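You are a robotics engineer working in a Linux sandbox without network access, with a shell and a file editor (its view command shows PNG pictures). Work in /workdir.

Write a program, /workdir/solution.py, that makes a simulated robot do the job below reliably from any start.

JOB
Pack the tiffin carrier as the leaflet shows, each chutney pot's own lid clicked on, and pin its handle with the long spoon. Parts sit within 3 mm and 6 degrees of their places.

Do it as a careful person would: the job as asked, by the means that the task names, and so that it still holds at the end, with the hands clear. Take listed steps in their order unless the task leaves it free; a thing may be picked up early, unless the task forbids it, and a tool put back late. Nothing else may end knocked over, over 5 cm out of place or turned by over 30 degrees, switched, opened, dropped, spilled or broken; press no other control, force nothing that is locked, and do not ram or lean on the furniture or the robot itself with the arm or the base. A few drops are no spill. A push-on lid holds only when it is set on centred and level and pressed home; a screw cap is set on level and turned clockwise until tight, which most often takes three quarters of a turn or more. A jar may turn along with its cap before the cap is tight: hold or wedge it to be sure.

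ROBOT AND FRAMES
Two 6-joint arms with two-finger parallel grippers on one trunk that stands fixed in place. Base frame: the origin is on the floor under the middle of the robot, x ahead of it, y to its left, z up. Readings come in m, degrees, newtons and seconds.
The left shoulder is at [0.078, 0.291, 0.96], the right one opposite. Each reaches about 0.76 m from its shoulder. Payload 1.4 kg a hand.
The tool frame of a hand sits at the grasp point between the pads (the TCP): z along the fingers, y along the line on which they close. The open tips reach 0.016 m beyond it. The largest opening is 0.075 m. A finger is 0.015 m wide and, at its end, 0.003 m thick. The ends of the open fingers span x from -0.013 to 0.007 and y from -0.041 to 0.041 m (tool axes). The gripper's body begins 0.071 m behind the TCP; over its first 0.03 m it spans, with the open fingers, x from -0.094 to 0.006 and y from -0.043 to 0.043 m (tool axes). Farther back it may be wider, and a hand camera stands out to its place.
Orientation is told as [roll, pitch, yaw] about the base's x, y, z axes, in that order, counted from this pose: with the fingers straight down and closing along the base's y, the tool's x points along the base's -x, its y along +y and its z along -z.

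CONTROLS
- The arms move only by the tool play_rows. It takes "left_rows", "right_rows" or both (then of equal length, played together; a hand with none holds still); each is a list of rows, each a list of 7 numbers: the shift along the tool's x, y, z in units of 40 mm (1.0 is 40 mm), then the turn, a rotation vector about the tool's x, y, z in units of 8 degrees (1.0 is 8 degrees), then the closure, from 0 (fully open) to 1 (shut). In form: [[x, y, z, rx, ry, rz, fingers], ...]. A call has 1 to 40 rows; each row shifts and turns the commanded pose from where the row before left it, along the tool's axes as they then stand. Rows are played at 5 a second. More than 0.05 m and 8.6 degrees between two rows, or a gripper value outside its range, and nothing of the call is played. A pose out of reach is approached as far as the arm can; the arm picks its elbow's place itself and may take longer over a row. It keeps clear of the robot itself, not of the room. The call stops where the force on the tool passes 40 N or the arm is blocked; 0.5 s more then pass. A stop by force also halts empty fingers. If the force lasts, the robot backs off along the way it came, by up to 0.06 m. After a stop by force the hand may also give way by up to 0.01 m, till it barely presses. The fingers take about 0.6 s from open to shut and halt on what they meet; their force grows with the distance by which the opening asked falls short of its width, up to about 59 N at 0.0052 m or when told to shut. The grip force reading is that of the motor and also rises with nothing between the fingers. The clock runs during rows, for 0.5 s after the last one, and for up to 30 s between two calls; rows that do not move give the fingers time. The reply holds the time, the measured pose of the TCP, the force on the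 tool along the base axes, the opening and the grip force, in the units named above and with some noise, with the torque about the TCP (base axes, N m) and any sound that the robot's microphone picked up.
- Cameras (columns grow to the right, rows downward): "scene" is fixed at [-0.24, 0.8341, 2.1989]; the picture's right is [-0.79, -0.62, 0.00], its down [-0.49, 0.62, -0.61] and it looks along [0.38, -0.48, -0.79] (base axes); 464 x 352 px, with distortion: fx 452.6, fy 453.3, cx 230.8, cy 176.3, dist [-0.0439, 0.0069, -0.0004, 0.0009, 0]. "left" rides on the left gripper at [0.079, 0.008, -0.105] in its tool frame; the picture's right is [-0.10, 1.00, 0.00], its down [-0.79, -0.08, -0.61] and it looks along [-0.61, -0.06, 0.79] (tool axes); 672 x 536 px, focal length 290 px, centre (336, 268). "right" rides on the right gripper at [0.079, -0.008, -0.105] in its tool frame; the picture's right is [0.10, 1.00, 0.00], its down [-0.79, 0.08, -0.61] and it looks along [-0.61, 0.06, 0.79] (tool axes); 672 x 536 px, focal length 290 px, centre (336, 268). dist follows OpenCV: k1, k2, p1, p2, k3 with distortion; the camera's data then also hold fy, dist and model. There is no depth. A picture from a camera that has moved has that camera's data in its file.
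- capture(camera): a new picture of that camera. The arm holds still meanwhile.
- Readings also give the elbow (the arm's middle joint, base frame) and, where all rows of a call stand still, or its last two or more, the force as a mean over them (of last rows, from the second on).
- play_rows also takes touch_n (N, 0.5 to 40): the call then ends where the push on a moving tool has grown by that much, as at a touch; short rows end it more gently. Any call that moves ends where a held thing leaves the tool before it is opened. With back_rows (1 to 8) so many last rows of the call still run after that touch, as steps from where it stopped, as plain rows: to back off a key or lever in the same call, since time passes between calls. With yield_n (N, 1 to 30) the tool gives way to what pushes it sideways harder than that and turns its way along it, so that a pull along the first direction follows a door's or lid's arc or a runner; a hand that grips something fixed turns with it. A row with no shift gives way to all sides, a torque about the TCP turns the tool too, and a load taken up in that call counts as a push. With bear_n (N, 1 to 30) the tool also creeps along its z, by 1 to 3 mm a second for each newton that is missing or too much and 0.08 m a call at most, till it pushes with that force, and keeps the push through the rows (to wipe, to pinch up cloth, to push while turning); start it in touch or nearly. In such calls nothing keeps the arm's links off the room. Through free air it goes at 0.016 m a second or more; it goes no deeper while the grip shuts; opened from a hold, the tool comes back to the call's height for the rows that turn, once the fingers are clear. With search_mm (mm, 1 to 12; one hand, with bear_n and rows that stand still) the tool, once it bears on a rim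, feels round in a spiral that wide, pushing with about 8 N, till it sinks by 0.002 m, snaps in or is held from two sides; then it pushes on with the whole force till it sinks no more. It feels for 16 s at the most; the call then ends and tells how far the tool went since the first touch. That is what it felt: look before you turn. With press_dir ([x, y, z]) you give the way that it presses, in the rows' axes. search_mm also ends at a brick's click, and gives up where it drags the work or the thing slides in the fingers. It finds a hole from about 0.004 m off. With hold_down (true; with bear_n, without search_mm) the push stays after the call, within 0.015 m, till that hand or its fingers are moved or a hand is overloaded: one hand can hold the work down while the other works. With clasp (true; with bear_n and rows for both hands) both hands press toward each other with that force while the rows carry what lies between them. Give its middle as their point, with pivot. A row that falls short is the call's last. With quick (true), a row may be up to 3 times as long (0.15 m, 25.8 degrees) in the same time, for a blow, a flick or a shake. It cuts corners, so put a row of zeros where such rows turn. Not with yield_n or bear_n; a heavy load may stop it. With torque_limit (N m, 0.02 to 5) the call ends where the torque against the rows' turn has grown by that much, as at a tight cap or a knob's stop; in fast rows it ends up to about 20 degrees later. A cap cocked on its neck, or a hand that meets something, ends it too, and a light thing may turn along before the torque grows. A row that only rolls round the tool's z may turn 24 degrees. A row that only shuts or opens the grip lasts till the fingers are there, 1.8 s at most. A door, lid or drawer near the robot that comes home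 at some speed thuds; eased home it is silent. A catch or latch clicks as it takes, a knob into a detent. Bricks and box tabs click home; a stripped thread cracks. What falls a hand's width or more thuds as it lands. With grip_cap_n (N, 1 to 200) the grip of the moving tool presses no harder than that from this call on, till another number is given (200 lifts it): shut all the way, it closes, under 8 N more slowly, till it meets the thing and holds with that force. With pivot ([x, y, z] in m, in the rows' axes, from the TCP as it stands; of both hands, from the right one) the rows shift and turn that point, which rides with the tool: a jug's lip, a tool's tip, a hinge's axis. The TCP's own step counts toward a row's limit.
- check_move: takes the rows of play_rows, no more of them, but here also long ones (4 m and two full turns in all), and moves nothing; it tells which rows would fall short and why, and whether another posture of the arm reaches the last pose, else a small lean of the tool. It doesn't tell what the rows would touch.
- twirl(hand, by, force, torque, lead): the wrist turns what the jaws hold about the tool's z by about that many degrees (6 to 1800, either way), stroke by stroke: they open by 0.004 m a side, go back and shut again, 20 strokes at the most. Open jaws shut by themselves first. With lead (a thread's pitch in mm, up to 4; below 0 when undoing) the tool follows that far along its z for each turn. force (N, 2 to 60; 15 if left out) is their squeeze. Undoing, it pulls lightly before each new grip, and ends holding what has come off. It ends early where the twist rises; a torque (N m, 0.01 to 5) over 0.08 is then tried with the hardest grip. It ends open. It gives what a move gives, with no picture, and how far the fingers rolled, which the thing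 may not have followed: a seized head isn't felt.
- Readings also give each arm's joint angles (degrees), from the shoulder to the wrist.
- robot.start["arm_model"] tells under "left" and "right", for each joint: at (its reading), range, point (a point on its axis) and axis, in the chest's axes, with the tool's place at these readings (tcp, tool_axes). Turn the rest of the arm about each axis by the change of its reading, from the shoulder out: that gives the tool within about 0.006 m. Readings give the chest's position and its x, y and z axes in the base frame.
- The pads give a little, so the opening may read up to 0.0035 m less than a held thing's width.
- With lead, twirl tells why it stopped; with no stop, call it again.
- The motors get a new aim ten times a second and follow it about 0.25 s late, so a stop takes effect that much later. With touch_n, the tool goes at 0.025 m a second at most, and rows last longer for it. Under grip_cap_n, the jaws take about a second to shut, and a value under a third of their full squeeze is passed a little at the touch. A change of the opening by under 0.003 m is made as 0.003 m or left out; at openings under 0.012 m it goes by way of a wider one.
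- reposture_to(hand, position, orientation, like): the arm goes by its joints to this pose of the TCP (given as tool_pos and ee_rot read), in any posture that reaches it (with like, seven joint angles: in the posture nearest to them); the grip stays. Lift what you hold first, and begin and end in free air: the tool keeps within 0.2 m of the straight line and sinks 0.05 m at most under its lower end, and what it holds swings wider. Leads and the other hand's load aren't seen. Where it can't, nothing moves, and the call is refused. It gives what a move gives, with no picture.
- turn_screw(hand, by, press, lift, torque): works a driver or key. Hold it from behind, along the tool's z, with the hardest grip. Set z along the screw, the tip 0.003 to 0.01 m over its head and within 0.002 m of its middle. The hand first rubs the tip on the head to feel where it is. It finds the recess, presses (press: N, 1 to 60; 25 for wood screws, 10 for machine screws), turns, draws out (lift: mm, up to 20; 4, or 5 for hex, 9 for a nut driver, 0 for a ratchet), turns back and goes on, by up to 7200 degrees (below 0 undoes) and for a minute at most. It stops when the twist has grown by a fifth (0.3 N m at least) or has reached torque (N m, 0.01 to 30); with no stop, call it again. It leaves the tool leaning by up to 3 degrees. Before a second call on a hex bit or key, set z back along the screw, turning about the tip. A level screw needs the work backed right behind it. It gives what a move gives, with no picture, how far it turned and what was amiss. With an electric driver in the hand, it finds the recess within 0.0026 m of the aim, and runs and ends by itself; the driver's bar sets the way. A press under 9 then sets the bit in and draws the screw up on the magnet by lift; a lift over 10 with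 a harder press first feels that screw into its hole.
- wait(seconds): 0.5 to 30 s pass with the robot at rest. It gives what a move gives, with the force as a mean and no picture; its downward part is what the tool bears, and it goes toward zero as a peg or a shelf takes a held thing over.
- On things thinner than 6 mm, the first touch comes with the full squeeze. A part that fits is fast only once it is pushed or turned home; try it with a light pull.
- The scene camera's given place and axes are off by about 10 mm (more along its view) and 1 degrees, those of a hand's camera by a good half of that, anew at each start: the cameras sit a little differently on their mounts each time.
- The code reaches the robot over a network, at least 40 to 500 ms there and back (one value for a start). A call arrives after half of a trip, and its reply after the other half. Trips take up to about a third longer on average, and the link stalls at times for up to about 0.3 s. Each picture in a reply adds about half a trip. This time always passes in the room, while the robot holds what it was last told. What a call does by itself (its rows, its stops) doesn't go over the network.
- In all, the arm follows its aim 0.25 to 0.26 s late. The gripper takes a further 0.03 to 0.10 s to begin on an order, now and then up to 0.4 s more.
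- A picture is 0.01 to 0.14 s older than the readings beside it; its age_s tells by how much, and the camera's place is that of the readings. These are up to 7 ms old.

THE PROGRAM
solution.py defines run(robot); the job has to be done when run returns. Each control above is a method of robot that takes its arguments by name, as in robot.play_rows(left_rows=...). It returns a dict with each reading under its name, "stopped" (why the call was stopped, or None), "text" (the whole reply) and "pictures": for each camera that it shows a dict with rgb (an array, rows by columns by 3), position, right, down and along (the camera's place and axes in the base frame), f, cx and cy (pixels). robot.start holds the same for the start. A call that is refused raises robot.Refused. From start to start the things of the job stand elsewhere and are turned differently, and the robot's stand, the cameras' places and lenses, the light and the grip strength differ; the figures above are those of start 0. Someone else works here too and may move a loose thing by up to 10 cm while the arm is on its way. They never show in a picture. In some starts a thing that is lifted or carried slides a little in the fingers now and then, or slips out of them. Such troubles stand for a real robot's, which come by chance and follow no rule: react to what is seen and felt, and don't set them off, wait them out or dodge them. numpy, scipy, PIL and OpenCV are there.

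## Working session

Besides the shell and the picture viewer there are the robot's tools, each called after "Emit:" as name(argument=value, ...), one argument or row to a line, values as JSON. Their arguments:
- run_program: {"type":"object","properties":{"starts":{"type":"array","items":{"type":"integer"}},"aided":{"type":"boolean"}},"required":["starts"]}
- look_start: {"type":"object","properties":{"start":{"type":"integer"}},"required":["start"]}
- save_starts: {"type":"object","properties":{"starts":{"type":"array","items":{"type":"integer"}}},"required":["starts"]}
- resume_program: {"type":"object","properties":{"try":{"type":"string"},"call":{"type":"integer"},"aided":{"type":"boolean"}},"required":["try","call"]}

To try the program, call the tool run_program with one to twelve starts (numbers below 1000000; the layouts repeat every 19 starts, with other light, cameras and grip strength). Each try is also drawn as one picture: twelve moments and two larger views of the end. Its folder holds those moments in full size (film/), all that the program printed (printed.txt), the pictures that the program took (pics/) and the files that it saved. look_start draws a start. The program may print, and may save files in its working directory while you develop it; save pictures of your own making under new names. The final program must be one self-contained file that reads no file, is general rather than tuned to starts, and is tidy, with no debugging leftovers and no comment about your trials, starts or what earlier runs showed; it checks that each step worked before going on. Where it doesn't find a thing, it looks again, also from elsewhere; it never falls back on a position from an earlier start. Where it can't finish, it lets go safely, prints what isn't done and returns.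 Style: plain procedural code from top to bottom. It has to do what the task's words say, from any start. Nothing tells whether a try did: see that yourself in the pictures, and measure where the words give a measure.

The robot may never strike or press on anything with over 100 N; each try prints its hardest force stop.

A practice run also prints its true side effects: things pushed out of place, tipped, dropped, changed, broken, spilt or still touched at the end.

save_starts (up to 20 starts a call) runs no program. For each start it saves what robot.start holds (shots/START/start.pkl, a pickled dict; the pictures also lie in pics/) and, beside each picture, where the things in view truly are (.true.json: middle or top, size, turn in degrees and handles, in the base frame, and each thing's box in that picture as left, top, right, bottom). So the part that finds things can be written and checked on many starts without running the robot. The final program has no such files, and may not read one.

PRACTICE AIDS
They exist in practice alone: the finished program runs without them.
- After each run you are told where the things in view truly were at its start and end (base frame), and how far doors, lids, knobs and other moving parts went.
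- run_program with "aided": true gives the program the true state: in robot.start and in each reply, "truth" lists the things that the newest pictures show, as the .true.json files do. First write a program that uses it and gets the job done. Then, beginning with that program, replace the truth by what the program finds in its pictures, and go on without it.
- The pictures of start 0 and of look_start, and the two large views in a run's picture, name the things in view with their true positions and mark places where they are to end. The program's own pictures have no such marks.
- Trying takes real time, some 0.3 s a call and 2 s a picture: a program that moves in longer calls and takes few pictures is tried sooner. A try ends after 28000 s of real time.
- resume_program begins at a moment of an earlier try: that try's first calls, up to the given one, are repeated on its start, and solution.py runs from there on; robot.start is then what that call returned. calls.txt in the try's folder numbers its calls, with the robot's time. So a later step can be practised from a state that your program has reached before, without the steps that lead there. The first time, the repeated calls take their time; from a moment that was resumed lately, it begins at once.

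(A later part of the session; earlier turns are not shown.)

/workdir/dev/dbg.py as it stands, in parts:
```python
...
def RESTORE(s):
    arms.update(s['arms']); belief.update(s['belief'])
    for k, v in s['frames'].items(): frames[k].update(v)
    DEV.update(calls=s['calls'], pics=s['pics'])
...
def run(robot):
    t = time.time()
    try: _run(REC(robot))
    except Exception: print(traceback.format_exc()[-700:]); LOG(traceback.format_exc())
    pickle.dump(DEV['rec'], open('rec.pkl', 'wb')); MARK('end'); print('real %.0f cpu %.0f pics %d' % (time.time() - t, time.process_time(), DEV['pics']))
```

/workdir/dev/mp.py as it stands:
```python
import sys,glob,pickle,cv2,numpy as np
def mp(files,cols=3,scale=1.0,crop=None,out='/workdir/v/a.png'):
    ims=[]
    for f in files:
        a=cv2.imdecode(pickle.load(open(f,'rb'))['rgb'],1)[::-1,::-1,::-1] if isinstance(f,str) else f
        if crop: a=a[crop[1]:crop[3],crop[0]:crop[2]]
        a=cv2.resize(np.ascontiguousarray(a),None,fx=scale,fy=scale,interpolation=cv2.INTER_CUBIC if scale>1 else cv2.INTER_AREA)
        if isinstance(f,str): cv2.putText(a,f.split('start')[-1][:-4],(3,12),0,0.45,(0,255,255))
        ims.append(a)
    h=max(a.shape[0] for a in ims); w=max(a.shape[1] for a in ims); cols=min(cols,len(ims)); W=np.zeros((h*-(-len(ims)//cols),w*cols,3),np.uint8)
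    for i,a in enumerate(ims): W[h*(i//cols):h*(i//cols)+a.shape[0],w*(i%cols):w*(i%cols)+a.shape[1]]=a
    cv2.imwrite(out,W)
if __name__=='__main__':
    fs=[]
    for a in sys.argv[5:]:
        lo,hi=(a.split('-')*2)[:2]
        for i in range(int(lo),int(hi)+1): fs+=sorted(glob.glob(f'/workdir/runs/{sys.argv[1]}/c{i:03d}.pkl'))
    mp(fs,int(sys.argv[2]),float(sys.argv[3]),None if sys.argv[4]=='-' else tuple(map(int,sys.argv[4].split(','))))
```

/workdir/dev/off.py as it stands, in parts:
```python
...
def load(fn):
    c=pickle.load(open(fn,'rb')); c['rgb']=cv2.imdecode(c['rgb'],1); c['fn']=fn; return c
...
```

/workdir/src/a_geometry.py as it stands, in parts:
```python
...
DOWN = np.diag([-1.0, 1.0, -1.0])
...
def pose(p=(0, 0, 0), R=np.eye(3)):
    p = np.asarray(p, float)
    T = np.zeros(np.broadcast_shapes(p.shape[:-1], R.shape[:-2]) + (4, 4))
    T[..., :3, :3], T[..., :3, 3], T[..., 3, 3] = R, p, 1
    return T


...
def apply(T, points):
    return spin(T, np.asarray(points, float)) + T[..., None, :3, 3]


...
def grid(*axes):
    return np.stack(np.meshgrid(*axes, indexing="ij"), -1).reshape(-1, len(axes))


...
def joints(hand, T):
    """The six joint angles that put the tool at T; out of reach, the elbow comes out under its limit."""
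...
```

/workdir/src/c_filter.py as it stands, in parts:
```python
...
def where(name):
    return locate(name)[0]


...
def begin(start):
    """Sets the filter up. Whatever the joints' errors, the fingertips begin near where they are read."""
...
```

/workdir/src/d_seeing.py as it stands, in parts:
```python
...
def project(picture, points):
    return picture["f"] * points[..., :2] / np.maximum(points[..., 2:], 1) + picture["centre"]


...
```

```bash
cd /workdir; sed -n 28,75p runs/011_start9/moves.txt | cut -c1-230; grep -A18 surveyed runs/011_start9/log.txt | head -20;  grep settle runs/011_start[39]/log.txt; cd dev; python3 -c "
from mp import *
mp([cv2.imread('/workdir/runs/011_start9/o%03d.jpg'%i) for i in range(37,42)],3)"
```

```text
51 drive right 19 miss [-0.03  0.18  0.23  0.23  0.17 -0.18] way [ 1.  1. -1. -1.  1.  1.] sag [-0.04 -0.22 -0.08 -0.08 -0.29  0.03] fr [0.14 0.37 0.33 0.28 0.14 0.28] err [2.32 1.68 2.15] F [ 0.4 -0.4 -0.6] 
52 drive right 2 miss [ 0.18 -0.16 -0.44 -0.15  0.23  0.2 ] way [ 0.  1.  1.  1.  1. -0.] sag [-0.05 -0.12  0.07  0.06 -0.2  -0.08] fr [0.13 0.4  0.3  0.25 0.17 0.25] err [-3.84 -1.1  -2.9 ] F [ 0.  -0.6  0.6] 
53 drive right 2 miss [ 0.04  0.22  0.1   0.35 -0.09  0.06] way [ 0. -1. -1. -1.  1.  0.] sag [ 0.06 -0.2  -0.25 -0.02 -0.06  0.04] fr [0.13 0.37 0.27 0.22 0.2  0.25] err [2.6  0.24 1.9 ] F [ 0.4 -0.2 -1. ] 
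54 drive right 2 miss [ 0.06  0.12 -0.   -0.11  0.1   0.06] way [ 0.  1.  1.  1. -0.  0.] sag [ 0.07 -0.06 -0.2   0.22 -0.09  0.06] fr [0.13 0.34 0.25 0.19 0.18 0.25] err [-0.27 -0.38  0.49] F [-0.3 -0.6 -0.1] 
55 drive right 1 miss [-0.05 -0.08  0.    0.04 -0.11 -0.06] way [ 1.  1. -0. -1.  0.  0.] sag [ 0.1  -0.01 -0.21  0.18 -0.05  0.09] fr [0.13 0.37 0.25 0.17 0.18 0.25] err [-0.15  0.11 -0.53] F [1.3 0.9 0. ] 
56 drive right 1 miss [ 0.05 -0.07  0.19 -0.22  0.17  0.1 ] way [-1. -1. -0.  0. -0.  0.] sag [ 0.08 -0.04 -0.2   0.19 -0.1   0.06] fr [0.12 0.35 0.25 0.16 0.18 0.25] err [0.22 0.05 0.25] F [ 0.4  0.2 -0.1] 
57 drive right 7 miss [-0.06  0.05 -0.28  0.1  -0.01  0.05] way [ 0.  1.  1. -1.  0.  0.] sag [ 0.1  -0.07 -0.1   0.06 -0.    0.1 ] fr [0.11 0.36 0.25 0.16 0.18 0.25] err [-1.33 -0.72 -0.85] F [-0.1 -0.5  0.7] 
58 drive right 4 miss [-0.2  -0.23  0.4  -0.15  0.09  0.09] way [-1.  1. -1.  1. -1. -1.] sag [ 0.07 -0.05 -0.28  0.1  -0.01  0.12] fr [0.11 0.37 0.22 0.14 0.18 0.25] err [0.89 1.76 0.11] F [-1.5 -0.6  0. ] 
59 drive right 1 miss [-0.07  0.24 -0.4   0.48 -0.22 -0.4 ] way [-1. -1.  1. -1.  1.  1.] sag [-0.05 -0.19 -0.    0.01  0.03  0.16] fr [0.14 0.34 0.19 0.13 0.17 0.23] err [-0.26  0.08 -0.04] F [ 1.8 -0.3 -0.2] 
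60 drive right 1 miss [ 0.04  0.06  0.19 -0.44  0.05 -0.04] way [-1.  1. -1.  1. -1. -1.] sag [-0.08 -0.04 -0.28  0.36 -0.11 -0.12] fr [0.16 0.31 0.16 0.13 0.14 0.2 ] err [-0.59 -0.21  0.95] F [-1.3  0.1 -0.2] 
61 drive right 1 miss [-0.01 -0.05  0.12  0.03  0.03  0.07] way [ 1.  1.  1. -1.  0. -0.] sag [-0.06 -0.01 -0.17  0.04 -0.08 -0.14] fr [0.15 0.33 0.14 0.13 0.12 0.21] err [0.6  0.26 0.11] F [ 0.2 -0.6  0. ] 
62 drive right 1 miss [ 0.   -0.11  0.18 -0.2   0.06  0.1 ] way [-0. -1.  1.  0.  0.  0.] sag [-0.06 -0.03 -0.11  0.06 -0.07 -0.11] fr [0.15 0.32 0.16 0.13 0.12 0.21] err [ 0.12  0.16 -0.05] F [ 0.   0.  -0.8] 
63 drive right 7 miss [-0.05 -0.01  0.09 -0.22 -0.09  0.07] way [-0.  1.  1. -1.  0.  0.] sag [-0.06 -0.08 -0.01 -0.06 -0.05 -0.07] fr [0.15 0.34 0.19 0.13 0.12 0.21] err [-0.51 -0.    0.11] F [-0.6 -0.2  0.4] 
64 drive right 6 miss [ 0.31  0.02  0.1  -0.02  0.2   0.06] way [-1. -1. -1.  1.  1.  1.] sag [-0.08 -0.09  0.03 -0.2  -0.09 -0.04] fr [0.15 0.34 0.21 0.16 0.12 0.21] err [ 0.7  -1.23  0.44] F [-0.3  0.5 -0.2] 
65 drive right 1 miss [ 0.12  0.09 -0.12  0.08 -0.01  0.07] way [ 1.  0.  1. -0.  1.  0.] sag [ 0.12 -0.08  0.07 -0.21  0.04 -0.02] fr [0.12 0.33 0.19 0.15 0.15 0.22] err [-0.25 -0.87  0.04] F [ 0.4  0.3 -0.6] 
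66 drive right 1 miss [-0.17  0.04 -0.06  0.04 -0.02 -0.03] way [ 1.  1. -1.  0. -0.  0.] sag [ 0.17 -0.04  0.01 -0.17  0.03  0.01] fr [0.14 0.33 0.17 0.15 0.15 0.22] err [-0.38  0.98 -0.07] F [-2.3 -0.6  0.3] 
67 drive right 1 miss [-0.06  0.08 -0.08  0.02 -0.    0.09] way [-1.  1. -1.  0. -0. -0.] sag [ 0.07 -0.02 -0.01 -0.16  0.02 -0.  ] fr [0.11 0.34 0.18 0.15 0.15 0.22] err [-0.3   0.24  0.12] F [-0.6 -0.4  0.2] 
68 drive right 7 miss [-0.06  0.17 -0.64  0.69  0.03  0.13] way [-0.  1.  1. -1. -0.  0.] sag [ 0.05  0.01 -0.04 -0.15  0.02  0.03] fr [0.12 0.35 0.2  0.15 0.15 0.22] err [-0.9   0.09 -1.51] F [0.1 0.5 0.4] 
69 drive right 11 miss [-0.1  -0.14  0.39 -0.25 -0.05 -0.34] way [ 1. -1.  1. -1. -1. -1.] sag [ 0.03  0.11 -0.51  0.36  0.04  0.1 ] fr [0.12 0.38 0.17 0.13 0.15 0.22] err [0.51 0.94 0.65] F [2.3 1.8 0. ] 
70 drive right 1 miss [-0.3   0.11 -0.04  0.24 -0.11  0.23] way [-1. -1.  1. -1. -0. -1.] sag [-0.01  0.04 -0.24  0.19  0.02 -0.13] fr [0.1  0.41 0.2  0.16 0.16 0.25] err [0.77 0.59 0.6 ] F [ 2.6  0.4 -0.9] 
71 drive right 1 miss [ 0.08 -0.12 -0.04  0.13  0.06 -0.15] way [-1.  1. -1.  1. -1.  1.] sag [-0.21  0.09 -0.26  0.35 -0.03  0.01] fr [0.13 0.39 0.19 0.13 0.16 0.22] err [ 0.1  -0.27 -0.81] F [-1.  -0.4  0.7] 
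72 drive right 1 miss [ 0.08 -0.07  0.16 -0.38 -0.08 -0.09] way [ 1. -1. -0.  1.  0. -1.] sag [-0.18  0.03 -0.28  0.41 -0.01 -0.07] fr [0.11 0.36 0.2  0.15 0.15 0.19] err [-0.7  -0.84 -0.07] F [ 0.5 -1.2 -1. ] 
73 drive right 1 miss [-0.07  0.04  0.09 -0.23 -0.2  -0.08] way [ 1. -1.  1. -1. -0. -0.] sag [-0.15  0.01 -0.18  0.14 -0.04 -0.11] fr [0.13 0.38 0.2  0.13 0.15 0.21] err [-0.53 -0.2   0.34] F [2.4 0.3 0.1] 
74 drive right 1 miss [ 0.15 -0.04 -0.19  0.18  0.24  0.1 ] way [-1.  1.  1. -1. -1. -0.] sag [-0.17  0.02 -0.15 -0.   -0.16 -0.14] fr [0.12 0.37 0.21 0.16 0.15 0.21] err [-0.46 -0.49 -1.06] F [0.  0.2 1.1] 
75 drive right 1 miss [ 0.15  0.06  0.02  0.14 -0.05 -0.06] way [ 1. -1. -1.  1.  1.  0.] sag [-0.1   0.   -0.26  0.1  -0.01 -0.1 ] fr [0.09 0.36 0.18 0.13 0.12 0.21] err [ 0.93 -0.82  0.47] F [ 0.3  0.1 -0.6] 
76 drive right 1 miss [ 0.3  -0.02  0.07 -0.04  0.11  0.19] way [ 1.  1.  0.  1. -0.  0.] sag [-0.02  0.03 -0.25  0.18 -0.03 -0.12] fr [0.12 0.35 0.18 0.16 0.11 0.21] err [ 0.44 -0.78  0.06] F [-3.1 -1.1  0. ] 
77 drive right 1 miss [-0.03  0.01  0.13 -0.43  0.03  0.08] way [ 1. -1.  1. -1.  0.  1.] sag [ 0.18  0.02 -0.23  0.16  0.02 -0.01] fr [0.15 0.35 0.18 0.15 0.11 0.21] err [-0.94 -0.08  0.28] F [-1.  -0.4 -0.3] 
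78 drive right 7 miss [-0.03 -0.13  0.32 -0.09  0.07  0.05] way [-0.  1.  1. -1.  0.  0.] sag [ 0.17  0.03 -0.16 -0.14  0.03  0.02] fr [0.14 0.34 0.21 0.18 0.11 0.22] err [1.07 0.75 0.43] F [ 1.2 -0.1  1.2] 
79 drive right 15 miss [-0.27  0.16 -0.43  0.46  0.05 -0.03] way [-1.  1. -1.  1.  1.  1.] sag [ 0.16 -0.04  0.05 -0.18  0.06  0.05] fr [0.14 0.32 0.24 0.19 0.11 0.22] err [-0.76  1.97 -0.75] F [-1.1 -0.2  0.6] 
80 drive right 1 miss [-0.03  0.15 -0.32  0.36  0.05  0.01] way [-1.  1. -1.  1.  0. -0.] sag [-0.02  0.05 -0.25  0.15  0.08  0.03] fr [0.17 0.35 0.27 0.22 0.12 0.22] err [-0.16  0.31 -0.35] F [-0.9 -0.3 -1. ] 
81 drive right 1 miss [ 0.04  0.14 -0.27  0.32  0.04 -0.05] way [-1.  1. -1.  1.  0. -0.] sag [-0.03  0.13 -0.47  0.4   0.1   0.04] fr [0.18 0.38 0.3  0.25 0.12 0.22] err [ 0.05 -0.09 -0.25] F [0.2 0.5 0.3] 
82 drive right 7 miss [-0.08 -0.2   0.53 -0.68  0.04 -0.07] way [ 0.  1.  1. -1.  0. -0.] sag [-0.02  0.2  -0.64  0.62  0.11  0.02] fr [0.17 0.41 0.33 0.28 0.12 0.22] err [-0.31 -0.15  0.75] F [-0.7  0.   1.1] 
83 drive right 12 miss [ 0.17 -0.28  0.31 -0.15 -0.17 -0.1 ] way [-1. -1.  1. -1. -1. -1.] sag [-0.05  0.08 -0.26  0.11  0.13 -0.01] fr [0.17 0.38 0.36 0.31 0.12 0.22] err [ 0.93 -1.42 -0.55] F [ 1.2 -0.5 -0.7] 
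84 drive right 1 miss [ 0.11  0.27 -0.12 -0.01  0.01  0.03] way [ 1. -1.  1. -1. -1. -1.] sag [ 0.04 -0.1  -0.05  0.03  0.04 -0.05] fr [0.14 0.41 0.39 0.34 0.15 0.24] err [-0.29 -0.77  1.01] F [ 2.7  0.8 -0.5] 
85 drive right 1 miss [-0.19 -0.13  0.16 -0.06 -0.13 -0.01] way [ 1.  1. -1. -0.  0.  0.] sag [ 0.09  0.07 -0.11  0.03  0.04 -0.04] fr [0.16 0.38 0.36 0.35 0.15 0.23] err [ 0.24  1.12 -0.16] F [-1.6 -1.1  1.1] 
86 drive right 1 miss [-0.03 -0.09  0.09  0.23  0.04 -0.02] way [-1. -1.  1. -1. -1.  0.] sag [-0.03  0.01 -0.02  0.   -0.03 -0.04] fr [0.13 0.35 0.33 0.35 0.15 0.23] err [1.09 0.53 0.09] F [ 0.7  0.1 -0.4] 
87 drive right 1 miss [ 0.06  0.02 -0.34 -0.05 -0.05  0.09] way [-1. -1.  1.  1.  0. -0.] sag [-0.04 -0.02  0.01  0.15 -0.01 -0.05] fr [0.14 0.37 0.35 0.32 0.14 0.23] err [-2.14 -0.81 -1.68] F [-1.5  0.6 -0.1] 
88 drive right 1 miss [-0.04 -0.03  0.37  0.02  0.04  0.09] way [ 1.  0. -1. -1. -0.  0.] sag [-0.02 -0.01 -0.22  0.13 -0.03 -0.01] fr [0.13 0.36 0.32 0.31 0.14 0.23] err [2.16 0.64 1.7 ] F [-1.2 -0.7 -0.1] 
89 drive right 1 miss [ 0.07  0.04  0.14 -0.13 -0.01  0.04] way [-1. -1.  1.  0.  0.  1.] sag [-0.03 -0.02  0.04  0.14 -0.01  0.03] fr [0.12 0.36 0.29 0.3  0.14 0.23] err [ 0.5  -0.38  0.81] F [1.2 0.1 0. ] 
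90 drive right 1 miss [-0.15 -0.09 -0.39  0.19 -0.25 -0.16] way [ 1.  1.  1. -1.  0.  0.] sag [-0.01 -0.01  0.11  0.07 -0.02  0.04] fr [0.11 0.35 0.32 0.3  0.14 0.24] err [-1.97  0.25 -2.5 ] F [-0.8 -1.4  0.1] 
91 drive right 2 miss [-0.07 -0.04  0.19 -0.33 -0.01 -0.19] way [-1. -1. -1.  1. -1. -0.] sag [-0.09 -0.04 -0.16  0.18 -0.18 -0.05] fr [0.08 0.34 0.29 0.27 0.14 0.24] err [-0.59  0.51  0.28] F [-1.3  0.6  0.6] 
92 drive right 7 miss [ 0.01 -0.22  0.41 -0.14 -0.   -0.1 ] way [-0.  1.  1. -1. -0. -0.] sag [-0.12 -0.06 -0.05 -0.04 -0.18 -0.16] fr [0.09 0.34 0.26 0.24 0.14 0.24] err [1.36 0.23 0.32] F [0.5 0.1 1.1] 
93 drive right 6 miss [ 0.17 -0.06 -0.04 -0.12  0.31 -0.04] way [ 1. -1. -0.  1.  1.  1.] sag [-0.12 -0.2   0.23 -0.12 -0.19 -0.2 ] fr [0.09 0.31 0.29 0.27 0.14 0.24] err [-0.88 -0.44 -0.64] F [ 2.1  0.7 -0.2] 
94 drive right 1 miss [-0.14  0.3  -0.11  0.22 -0.24  0.01] way [ 1. -1. -1. -1.  1. -0.] sag [-0.02 -0.22  0.22 -0.17  0.02 -0.21] fr [0.12 0.33 0.29 0.25 0.17 0.23] err [0.67 0.44 1.38] F [-0.3 -0.4 -0.3] 
95 drive right 1 miss [-0.03 -0.1   0.01  0.08  0.14  0.11] way [-1.  1. -1.  1. -1. -0.] sag [-0.09 -0.02  0.17 -0.03 -0.13 -0.21] fr [0.09 0.3  0.31 0.22 0.14 0.23] err [-0.04  0.61 -0.47] F [-0.4  0.2 -0.7] 
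96 drive right 1 miss [-0.13  0.03 -0.03 -0.01 -0.29  0.06] way [-1. -1.  0.  1.  1.  0.] sag [-0.11 -0.06  0.17  0.   -0.05 -0.16] fr [0.1  0.28 0.31 0.23 0.11 0.23] err [ 0.01 -0.72 -0.01] F [1.5 0.7 0.3] 
97 drive right 1 miss [ 0.09 -0.11 -0.16  0.09  0.02  0.08] way [-1.  1. -0. -0. -1.  0.] sag [-0.17 -0.05  0.16 -0.01 -0.24 -0.13] fr [0.12 0.27 0.31 0.23 0.09 0.23] err [-0.69 -0.89 -1.3 ] F [0.3 0.5 0.6] 
98 drive right 1 miss [ 0.23 -0.03  0.52 -0.52  0.07  0.1 ] way [ 1. -1. -1.  0.  0.  0.] sag [-0.13 -0.09  0.08  0.03 -0.24 -0.1 ] fr [0.11 0.25 0.31 0.23 0.09 0.23] err [ 1.13 -0.03  1.83] F [ 1.2  0.3 -0.9] 
38 ===== surveyed clock 70.1 cpu 16
38 green pot [503.41 358.13 743.91]
38 red pot [502.05 282.07 743.96]
38 green cap [583.28 357.   743.9 ]
38 red cap [581.97 280.84 743.99]
38 first tier [381.05 478.18 744.21]
38 second tier [547.4  475.58 743.99]
38 lid [378.67 322.01 744.07]
38 first vada [ 488.84 -283.66  744.02]
38 second vada [482.14 -93.55 744.06]
38 third vada [ 485.49 -188.58  743.98]
38 first idli [ 401.02 -229.58  743.99]
38 second idli [ 398.38 -153.62  744.01]
38 third idli [ 403.65 -305.51  744.1 ]
38 fourth idli [395.66 -77.62 744.22]
38 spoon [ 332.88 -192.47  743.96]
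38 handle [ 577.93 -185.32  743.91]
38 carrier [502.64 108.06 739.72]
38 travel right [ 330. -200.  960.] attempts 0 spare 32.0 ends [50. 50.] len 531
runs/011_start3/log.txt:59 settle right 7 [-1.13 -0.74 -1.44] [-0.15  0.15 -0.04]
runs/011_start3/log.txt:69 settle right 7 [0.17 0.35 0.85] [-0.04 -0.38  0.23]
runs/011_start3/log.txt:77 settle right 6 [ 0.14 -0.27  0.21] [-0.02  0.03 -0.05]
runs/011_start3/log.txt:87 settle right 7 [2.75 0.42 1.81] [ 0.08 -0.41 -0.05]
runs/011_start3/log.txt:97 settle right 7 [-0.13 -0.27  0.1 ] [0.26 0.12 0.13]
runs/011_start3/log.txt:103 settle right 4 [-0.2   0.25  0.19] [-0.08  0.12  0.07]
runs/011_start3/log.txt:113 settle right 7 [-0.3  -0.46 -1.44] [ 0.03  0.14 -0.17]
runs/011_start3/log.txt:123 settle right 7 [-0.15 -0.81 -0.37] [-0.01  0.02  0.01]
runs/011_start9/log.txt:56 settle right 5 [0.22 0.05 0.25] [0.07 0.09 0.03]
runs/011_start9/log.txt:62 settle right 4 [ 0.12  0.16 -0.05] [0.   0.09 0.12]
runs/011_start9/log.txt:67 settle right 3 [-0.3   0.24  0.12] [-0.01 -0.01  0.1 ]
runs/011_start9/log.txt:77 settle right 7 [-0.94 -0.08  0.28] [-0.07  0.25  0.08]
runs/011_start9/log.txt:81 settle right 2 [ 0.05 -0.09 -0.25] [ 0.09 -0.15 -0.06]
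runs/011_start9/log.txt:91 settle right 7 [-0.59  0.51  0.28] [ 0.02  0.26 -0.1 ]
runs/011_start9/log.txt:101 settle right 7 [0.87 1.18 1.77] [ 0.18 -0.1   0.11]
runs/011_start9/log.txt:111 settle right 7 [ 0.7   0.11 -0.57] [-0.05 -0.01  0.14]
```

View /workdir/v/a.png

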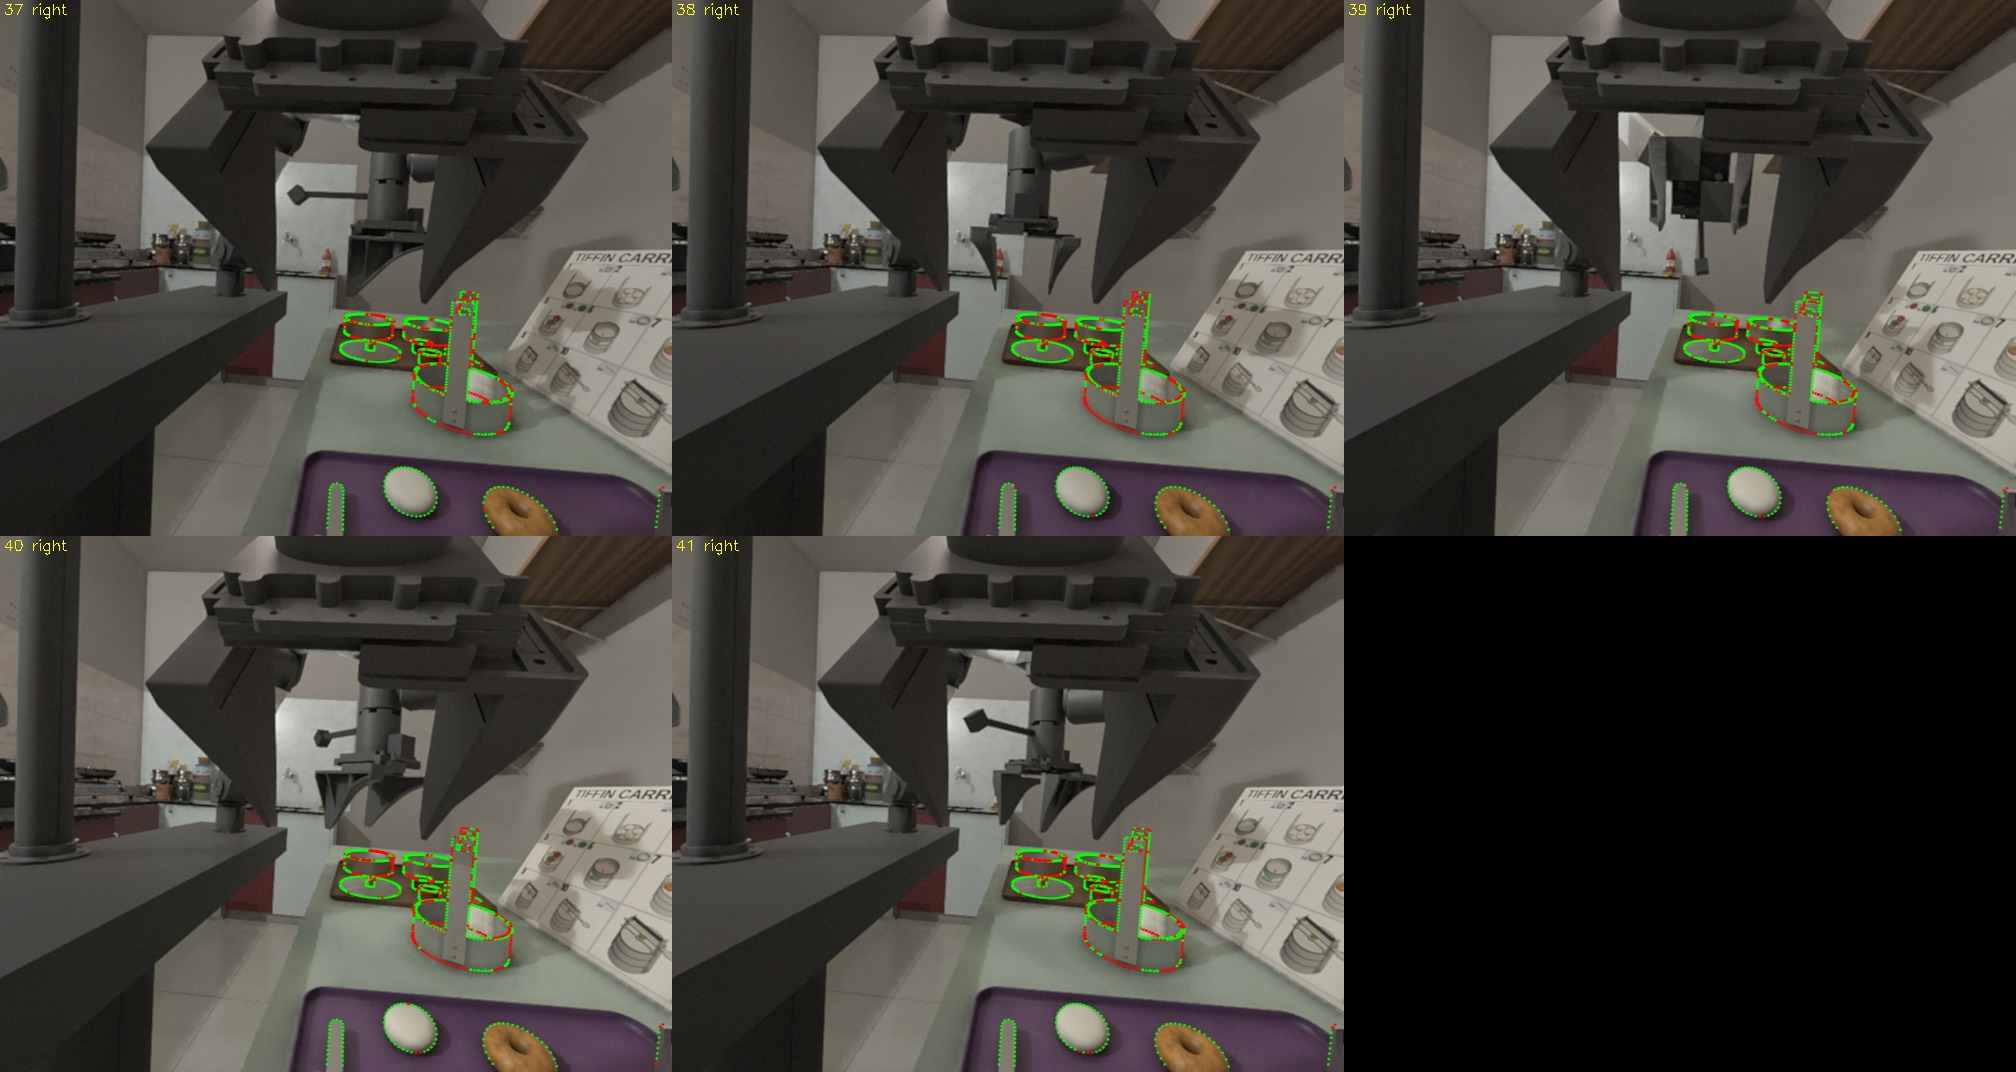

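```bash
cd /workdir/dev; cat > ld.py <<'EOF'
import glob,pickle,cv2,numpy as np,os
src=''.join(open(f).read() for f in sorted(glob.glob('/workdir/src/[a-z]_*.py')))
if 'def run(' not in src: src+='\ndef run(r): pass\n'
os.chdir('/tmp')
exec(src+open('/workdir/dev/dbg.py').read())
VERB=[False]
def LOG(*a,file=None):
    if VERB[0]: print(*a)
study=_study
FAKE={h+k:v for h in ("left","right") for k,v in dict(_tool_pos=[.3,0,.95],_ee_rot=[0,0,0],_opening=.075,_force=[0,0,0],_finger_force=0).items()}
def LP(run,n):
    d=pickle.load(open('/workdir/runs/%s/p%03d.pkl'%(run,n),'rb')); begin(FAKE); RESTORE(d['state']); d['shot']['rgb']=cv2.imdecode(d['shot']['rgb'],1); return d
def LM(run,tag):
    begin(FAKE); RESTORE(pickle.load(open('/workdir/runs/%s/m_%s.pkl'%(run,tag),'rb')))
EOF
cat > t1.py <<'EOF'
from mp import mp
from ld import *
ims=[]
for n in range(37,42):
    d=LP('011_start9',n); pic=study(d['hand'],d['shot'])
    P=grid(np.arange(-110,115,2.),np.arange(-70,71,2.),np.arange(-220,20,2.))
    x,y,z=P.T; y=abs(y); opening=75
    out, axis = y - opening / 2, np.hypot(x + 44, y)
    back = np.minimum(out - 2.8 - 0.17 * (16 - z), 0.92 * (out - 7.5 + 0.43 * (z + 11.2)))
    solids = [(-out, out - 25.5, back, x - 7, z - 16, -70 - z, 0.8 * (-x - 6.3 - 0.75 * (16 - z))),
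                  (np.abs(x + 43.5) - 50.5, out - 25.5, np.abs(z + 65) - 7),
                  (np.abs(x + 44) - 50, y - 43, np.abs(z + 86) - 15),
                  (axis - 33, z + 85),
                  (np.abs(x - 30) - 72, y - 20, np.abs(z + 117) - 14)]
    g=np.min([np.max(f,0) for f in solids],0)
    k=4
    u=project(pic,apply(inv(where(('right','camera')))@where('left'),P[g<=0]))
    a=(255*(d['shot']['rgb'][...,::-1]/255)**.55).astype(np.uint8); a=cv2.resize(a,None,fx=k,fy=k,interpolation=cv2.INTER_CUBIC)
    m=np.zeros(a.shape[:2],np.uint8); u=((u+.5)*k).astype(int); m[u[:,1].clip(0,m.shape[0]-1),u[:,0].clip(0,m.shape[1]-1)]=1
    m=cv2.morphologyEx(m,cv2.MORPH_CLOSE,np.ones((9,9))); cv2.drawContours(a,cv2.findContours(m,cv2.RETR_LIST,1)[0],-1,(0,255,255),1)
    ims.append(a[::-1,::-1][110*k:310*k,270*k:440*k])
mp(ims,3)
EOF
python3 t1.py
```

```text
(no output)
```

View /workdir/v/a.png

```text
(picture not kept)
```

```bash
cd /workdir/dev
cat > t2.py <<'EOF'
from ld import *
for r in ('3','9','15'):
    rec=pickle.load(open('/workdir/runs/011_start%s/rec.pkl'%r,'rb')); h='right'
    A=np.array([a[h] for _,a,_ in rec]); M=np.array([pose(1000*np.array(x[h+'_tool_pos']),Rotation.from_euler('xyz',x[h+'_ee_rot'],degrees=True).as_matrix()@DOWN) for _,_,x in rec])
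    qa,qm=joints(h,A),joints(h,M); d=(qa-qm)[1:]; dq=np.diff(qm,axis=0); da=np.diff(qa,axis=0); pre=qa[1:]-qm[:-1]
    act=norm(da,axis=1)>1e-6; small=act&(norm(dq,axis=1)<3)
    print(r,act.sum(),small.sum())
    for j in range(6):
        out=[]
        for m in (small&(abs(dq[:,j])>.08),act&~small&(abs(dq[:,j])>1)):
            B=np.c_[np.ones(m.sum()),np.sign(dq[m,j])]; c=np.linalg.lstsq(B,d[m,j],rcond=None)[0]; out+=['n %d sag %.2f f %.2f sd %.2f'%(m.sum(),*c,(d[m,j]-B@c).std())]
        o=np.argsort(pre[small,j]); print(j,*out,sep=' | ')
        if r=='9' and j in (0,1,4): print(np.c_[pre[small,j][o],dq[small,j][o]].T)
    if r=='9':
        print(rec[50][2]['text'])
        for i in range(10,22): print(d[i],dq[i])
EOF
python3 t2.py
```

```text
3 84 58
0 | n 42 sag -0.01 f 0.15 sd 0.14 | n 17 sag -0.03 f 0.16 sd 0.11
1 | n 34 sag -0.03 f 0.26 sd 0.27 | n 26 sag 0.14 f 0.32 sd 0.17
2 | n 37 sag -0.02 f 0.11 sd 0.27 | n 26 sag -0.30 f 0.22 sd 0.32
3 | n 45 sag 0.02 f 0.07 sd 0.24 | n 26 sag 0.14 f 0.18 sd 0.24
4 | n 41 sag -0.02 f 0.10 sd 0.14 | n 16 sag -0.10 f 0.27 sd 0.14
5 | n 40 sag 0.01 f 0.08 sd 0.15 | n 18 sag -0.00 f 0.20 sd 0.19
9 72 46
0 | n 37 sag -0.04 f 0.08 sd 0.17 | n 18 sag 0.01 f 0.14 sd 0.11
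[[-0.68 -0.64 -0.56 -0.55 -0.51 -0.51 -0.49 -0.46 -0.41 -0.41 -0.41 -0.4  -0.39 -0.38 -0.3  -0.29 -0.23 -0.23 -0.23 -0.21 -0.08 -0.08 -0.07 -0.07 -0.01  0.07  0.11  0.13  0.22  0.22  0.25  0.27  0.28  0.32  0.33  0.34  0.36  0.36  0.36  0.37  0.37
   0.4   0.43  0.54  0.62  0.74]
 [-0.55 -0.38 -0.41 -0.35 -0.27 -0.3  -0.38 -0.24 -0.22  0.01 -0.31 -0.24 -0.3  -0.12 -0.11 -0.3   0.09 -0.05 -0.06 -0.09  0.29  0.   -0.01  0.03 -0.13  0.15  0.01 -0.01  0.21  0.2  -0.15  0.3   0.06  0.24  0.32  0.19  0.3   0.42  0.29  0.36  0.28
   0.23  0.29  0.25  0.32  0.38]]
1 | n 28 sag -0.05 f 0.29 sd 0.15 | n 26 sag -0.08 f 0.31 sd 0.20
[[-0.98 -0.8  -0.77 -0.75 -0.74 -0.61 -0.59 -0.5  -0.49 -0.49 -0.47 -0.46 -0.46 -0.46 -0.44 -0.44 -0.42 -0.41 -0.41 -0.39 -0.35 -0.24 -0.15 -0.06 -0.05  0.    0.14  0.23  0.25  0.27  0.35  0.36  0.37  0.4   0.4   0.45  0.45  0.46  0.47  0.52  0.53
   0.57  0.59  0.61  0.66  0.72]
 [-0.17 -0.54 -0.48 -0.4  -0.22 -0.36 -0.02 -0.25 -0.03 -0.06 -0.05 -0.11 -0.06 -0.09 -0.11 -0.14 -0.12  0.05 -0.07 -0.09 -0.04 -0.06 -0.13 -0.06 -0.07  0.05 -0.05  0.05  0.09  0.15 -0.04  0.11  0.5   0.07  0.15  0.09  0.09  0.33  0.2   0.12  0.19
   0.01  0.41  0.25  0.02  0.41]]
2 | n 33 sag -0.04 f 0.14 sd 0.23 | n 26 sag -0.01 f 0.17 sd 0.31
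3 | n 41 sag 0.00 f 0.10 sd 0.27 | n 25 sag -0.03 f 0.18 sd 0.25
4 | n 28 sag -0.09 f 0.02 sd 0.13 | n 18 sag -0.03 f 0.13 sd 0.13
[[-0.7  -0.59 -0.58 -0.56 -0.54 -0.53 -0.35 -0.31 -0.31 -0.28 -0.24 -0.21 -0.17 -0.16 -0.08 -0.06 -0.05 -0.05 -0.04 -0.03 -0.03 -0.02 -0.02 -0.02 -0.01 -0.    0.01  0.02  0.03  0.03  0.04  0.05  0.06  0.06  0.06  0.12  0.14  0.15  0.18  0.28  0.35
   0.38  0.39  0.43  0.45  0.5 ]
 [-0.38 -0.26 -0.46 -0.49 -0.46 -0.35  0.05 -0.18 -0.17 -0.18 -0.21 -0.05 -0.19 -0.23 -0.16  0.18  0.1  -0.06  0.06 -0.02  0.03  0.14 -0.07  0.26 -0.   -0.02  0.03  0.04  0.15  0.01  0.1   0.08  0.15  0.13  0.02 -0.01  0.01 -0.04 -0.01  0.51  0.38
   0.31  0.21  0.36  0.31  0.55]]
5 | n 27 sag -0.00 f 0.06 sd 0.16 | n 18 sag -0.04 f 0.23 sd 0.15
clock: 142.2
left_tool_pos: [0.3347, 0.3322, 0.9498]
left_ee_rot: [-1.5, -7.0, -2.6]
left_force: [0.6, 0.4, -0.2]
left_wrist_torque: [-0.02, -0.02, 0.03]
left_opening: 0.0749
left_finger_force: 0.1
left_joint angles: [-6.8, 4.6, 0.0, 105.8, 62.9, 87.4, -9.3]
left_elbow: [0.101, 0.3049, 1.223]
right_tool_pos: [0.422, -0.1606, 0.8483]
right_ee_rot: [-1.6, -23.4, 56.4]
right_force: [0.0, 0.2, 1.1]
right_wrist_torque: [-0.01, 0.02, -0.01]
right_opening: 0.0749
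right_finger_force: 0.1
right_joint angles: [19.3, 21.4, 0.0, 110.3, 28.4, 77.5, -34.6]
right_elbow: [0.17, -0.262, 1.2061]
right joints allow a turn about the tool's z of: [160.0, -80.0]
chest position: [-0.0, -0.0001, 0.9601]
chest axes: [[1.0, 0.0, 0.0], [0.0, 1.0, 0.0], [0.0, 0.0, 1.0]]
[-0.26 -0.19 -0.13  0.17 -0.1   0.15] [-0.   -0.07  0.07 -0.1  -0.01 -0.  ]
[-0.24 -0.19 -0.11  0.14 -0.11  0.08] [-0.03  0.   -0.02  0.02  0.01  0.07]
[-0.24 -0.21 -0.08  0.14 -0.11  0.08] [ 0.    0.02 -0.02  0.    0.    0.  ]
[-0.22 -0.21 -0.06  0.12 -0.11  0.1 ] [-0.02 -0.   -0.02  0.02 -0.   -0.02]
[-0.2  -0.23 -0.02  0.1  -0.11  0.12] [-0.02  0.02 -0.05  0.02 -0.   -0.02]
[-0.2  -0.23 -0.02  0.1  -0.11  0.12] [0. 0. 0. 0. 0. 0.]
[-0.18 -0.23  0.01  0.07 -0.11  0.13] [-0.02 -0.   -0.02  0.02 -0.   -0.02]
[-0.16 -0.23  0.01  0.07 -0.1   0.15] [-0.02  0.   -0.    0.   -0.   -0.02]
[-0.15 -0.25  0.05  0.05 -0.1   0.17] [-0.02  0.02 -0.05  0.02 -0.   -0.02]
[-0.03  0.06 -0.12 -0.01 -0.5  -0.32] [  5.95  -3.94   9.24  -0.39 -49.54 -84.05]
[-0.05  0.05 -0.11  0.02 -0.5  -0.36] [ 0.02  0.02 -0.01 -0.02  0.    0.03]
[-0.05  0.05 -0.11  0.02 -0.5  -0.36] [0. 0. 0. 0. 0. 0.]
15 76 50
0 | n 37 sag 0.01 f 0.09 sd 0.11 | n 16 sag 0.01 f 0.10 sd 0.20
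1 | n 23 sag -0.00 f 0.30 sd 0.24 | n 23 sag 0.06 f 0.21 sd 0.25
2 | n 36 sag -0.01 f 0.13 sd 0.20 | n 26 sag -0.01 f 0.19 sd 0.31
3 | n 39 sag 0.01 f 0.15 sd 0.28 | n 26 sag -0.06 f 0.06 sd 0.45
4 | n 35 sag 0.03 f 0.06 sd 0.16 | n 17 sag 0.05 f 0.20 sd 0.15
5 | n 33 sag -0.01 f 0.04 sd 0.15 | n 18 sag 0.03 f 0.18 sd 0.14
```

```bash
cd /workdir/dev; for f in e5.py e6.py e7.py; do echo "## $f"; cut -c1-220 $f | head -40; done; grep -l reposture *.py
```

```text
## e5.py
def run(robot):
    init(robot); rng=np.random.default_rng(0); D=[]
    P={'right':np.array([0.56,-0.3,0.89]),'left':np.array([0.56,0.35,0.87])}
    for h in P: move(h,P[h],ori(0,25))
    x=np.zeros(6)
    for i in range(160):
        sc=rng.choice([0.3,1,3,8]); d=rng.normal(size=6)*sc*[1,1,1,.2,.2,.2]*(rng.random(6)<0.6)
        x=np.clip(x+d,-np.array([15,15,15,4,4,4]),[15,15,15,4,4,4])
        R=Rot.from_rotvec(np.radians(x[3:])).as_matrix()@ori(0,25)
        rows={h+'_rows':rows_to(h,P[h]+x[:3]/1000,R,step=0.01,hold=1) for h in P}
        S['r']=r=robot.play_rows(**rows)
        D.append({h:(S[h]['p'],S[h]['R'],*meas(h),r[h+'_joint angles'],r[h+'_force']) for h in P})
    pickle.dump(D,open('D.pkl','wb'))
    if abs(robot.start['left_tool_pos'][1]-LY)>0.002: return
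    move('right',[0.40,-0.3,1.0],ori(40,20))
    move('left',[0.36,0.2,0.98],ori(-30,40))
    move('left',[0.37,-0.09,0.87],ori(-50,65))
    move('right',[0.42,-0.07,1.03],ori(40,20))
    for roll,g in ((0,0),(45,0),(45,1),(90,0),(-45,0),(-45,1)):
        move('left',[0.37,-0.09,0.87],ori(-50,65,roll),g,hold=4); cap('right')
## e6.py
def run(robot):
    init(robot)
    t=[t for t in robot.start['truth'] if t['name']=='tiffin carrier'][0]
    c=np.array(t['centre']); az=t['yaw']+90; Q=Rot.from_euler('z',az,degrees=True).as_matrix()
    u=c+Q@[0.005,0.0715,0]; h='left'
    move('right',[0.35,-0.3,0.98],ori(30,20))
    move(h,[u[0],u[1],0.96],ori(az,35))
    move(h,[u[0],u[1],0.88],ori(az,35),step=0.01); cap(h)
    move(h,[u[0],u[1],0.88],ori(az,35),1,hold=4); cap(h)
    move(h,[u[0],u[1],0.905],ori(az,35),step=0.005,hold=2); cap('right')
    move(h,[0.41,u[1],0.905],ori(20,35),step=0.01,turn=3,hold=2); cap('right')
    move(h,[0.41,u[1],0.875],ori(20,35),step=0.004,hold=2)
    move(h,[0.41,u[1],0.875],ori(20,35),0.5,hold=4)
    move(h,[0.41,u[1],0.97],ori(20,35),step=0.01); cap('right')
    move(h,[0.5,0.2,0.99],ori(-30,45))
    move(h,[0.64,-0.03,0.97],ori(-30,70),0)
    move('right',[0.50,-0.13,1.08],ori(50,45))
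    for roll,g in ((0,0),(45,0),(45,1),(90,0),(-45,0),(-45,1)):
        move('left',[0.62,-0.03,0.97],ori(-30,70,roll),g,hold=4); cap('right')
    move('left',[0.60,0.0,0.97],ori(-90,85,0),0,hold=4); cap('right')
    move('left',[0.60,0.0,0.97],ori(-90,85,90),0,hold=4); cap('right')
    move('left',[0.60,0.0,0.97],ori(-90,85,-60),0,hold=4); cap('right')
## e7.py
import pickle,time
np.set_printoptions(precision=2, suppress=True, linewidth=200)
def rd(r,h): return pose(np.array(r[h+'_tool_pos'])*1000,Rotation.from_euler('xyz',r[h+'_ee_rot'],degrees=True).as_matrix()@DOWN)
def between(A,B,n):
    v=turn_of(A[:3,:3].T@B[:3,:3]); f=np.arange(1,n+1)[:,None]/n
    return pose(A[:3,3]+f*(B[:3,3]-A[:3,3]),A[:3,:3]@turn(f*v))
def run(robot):
    h='right'; st=dict(c=rd(robot.start,h),m=rd(robot.start,h)); L=[]; t0=time.time()
    def send(Ts):
        rows=[]
        for T in Ts:
            D=np.linalg.inv(st['c'])@T; rows.append([*map(float,D[:3,3]/40),*map(float,turn_of(D[:3,:3])/8),0.0]); st['c']=T
        r=robot.play_rows(right_rows=rows); st['m']=rd(r,h); L.append((st['c'],st['m'],r['clock'],st.get('tag')))
    T0=pose([430,-150,860],facing(20,20)); send(between(st['c'],T0,14)); d=np.array([.17,.55,.42,.38,.28,.27])
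    for i in range(12):
        st['tag']='tiny'; send([pose([0,0,0.02*(-1)**i])@st['c']]); print((st['m']-T0)[:3,3],file=open('o.txt','a'))
    for strat in 'ABC':
        rng=np.random.default_rng(0); out=[]
        for k in range(20):
            G=pose(T0[:3,3]+rng.uniform(-8,8,3),turn(rng.uniform(-1,1,3))@T0[:3,:3]); qg=joints(h,G); es=[]; boost=np.ones(6); last=np.zeros(6)
            for it in range(8):
                st['tag']=(strat,k,it)
                q=joints(h,st['m']); e=qg-q; qc=joints(h,st['c'])
                if it==0: qc=qg+d*np.clip(e/0.1,-1,1)
                elif strat=='A': qc=qc+e*1.0
                else:
                    _,ax,pt=chain(h,q); J=np.r_[np.cross(ax,st['m'][:3,3]-pt).T*np.pi/180,ax.T*1.0]
                    if strat=='B': use=abs(e)*np.linalg.norm(J,axis=0)>0.25; dq=e*use
                    else:
                        best=None
                        for m in range(1,64):
                            use=np.array([m>>j&1 for j in range(6)],bool); x=np.linalg.solve(J[:,use].T@J[:,use]+0.1*np.eye(use.sum()),J[:,use].T@J@e)
                            cost=((J[:,use]@x-J@e)**2).sum()+0.1*x@x+((J[:,use]*0.05)**2).sum()
                            if best is None or cost<best[0]: dq=np.zeros(6); dq[use]=x; best=(cost,dq)
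                        dq=best[1]
                    sg=np.sign(dq); boost=np.where(sg==last,boost+0.2,0.7); last=sg
                    qc=q+dq+sg*d*boost
                send(between(st['c'],chain(h,qc)[0],3 if it==0 else 1))
                es.append([np.linalg.norm((st['m']-G)[:2,3]),abs((st['m']-G)[2,3]),np.linalg.norm(turn_of(st['m'][:3,:3]@G[:3,:3].T))])
            out.append(es)
```

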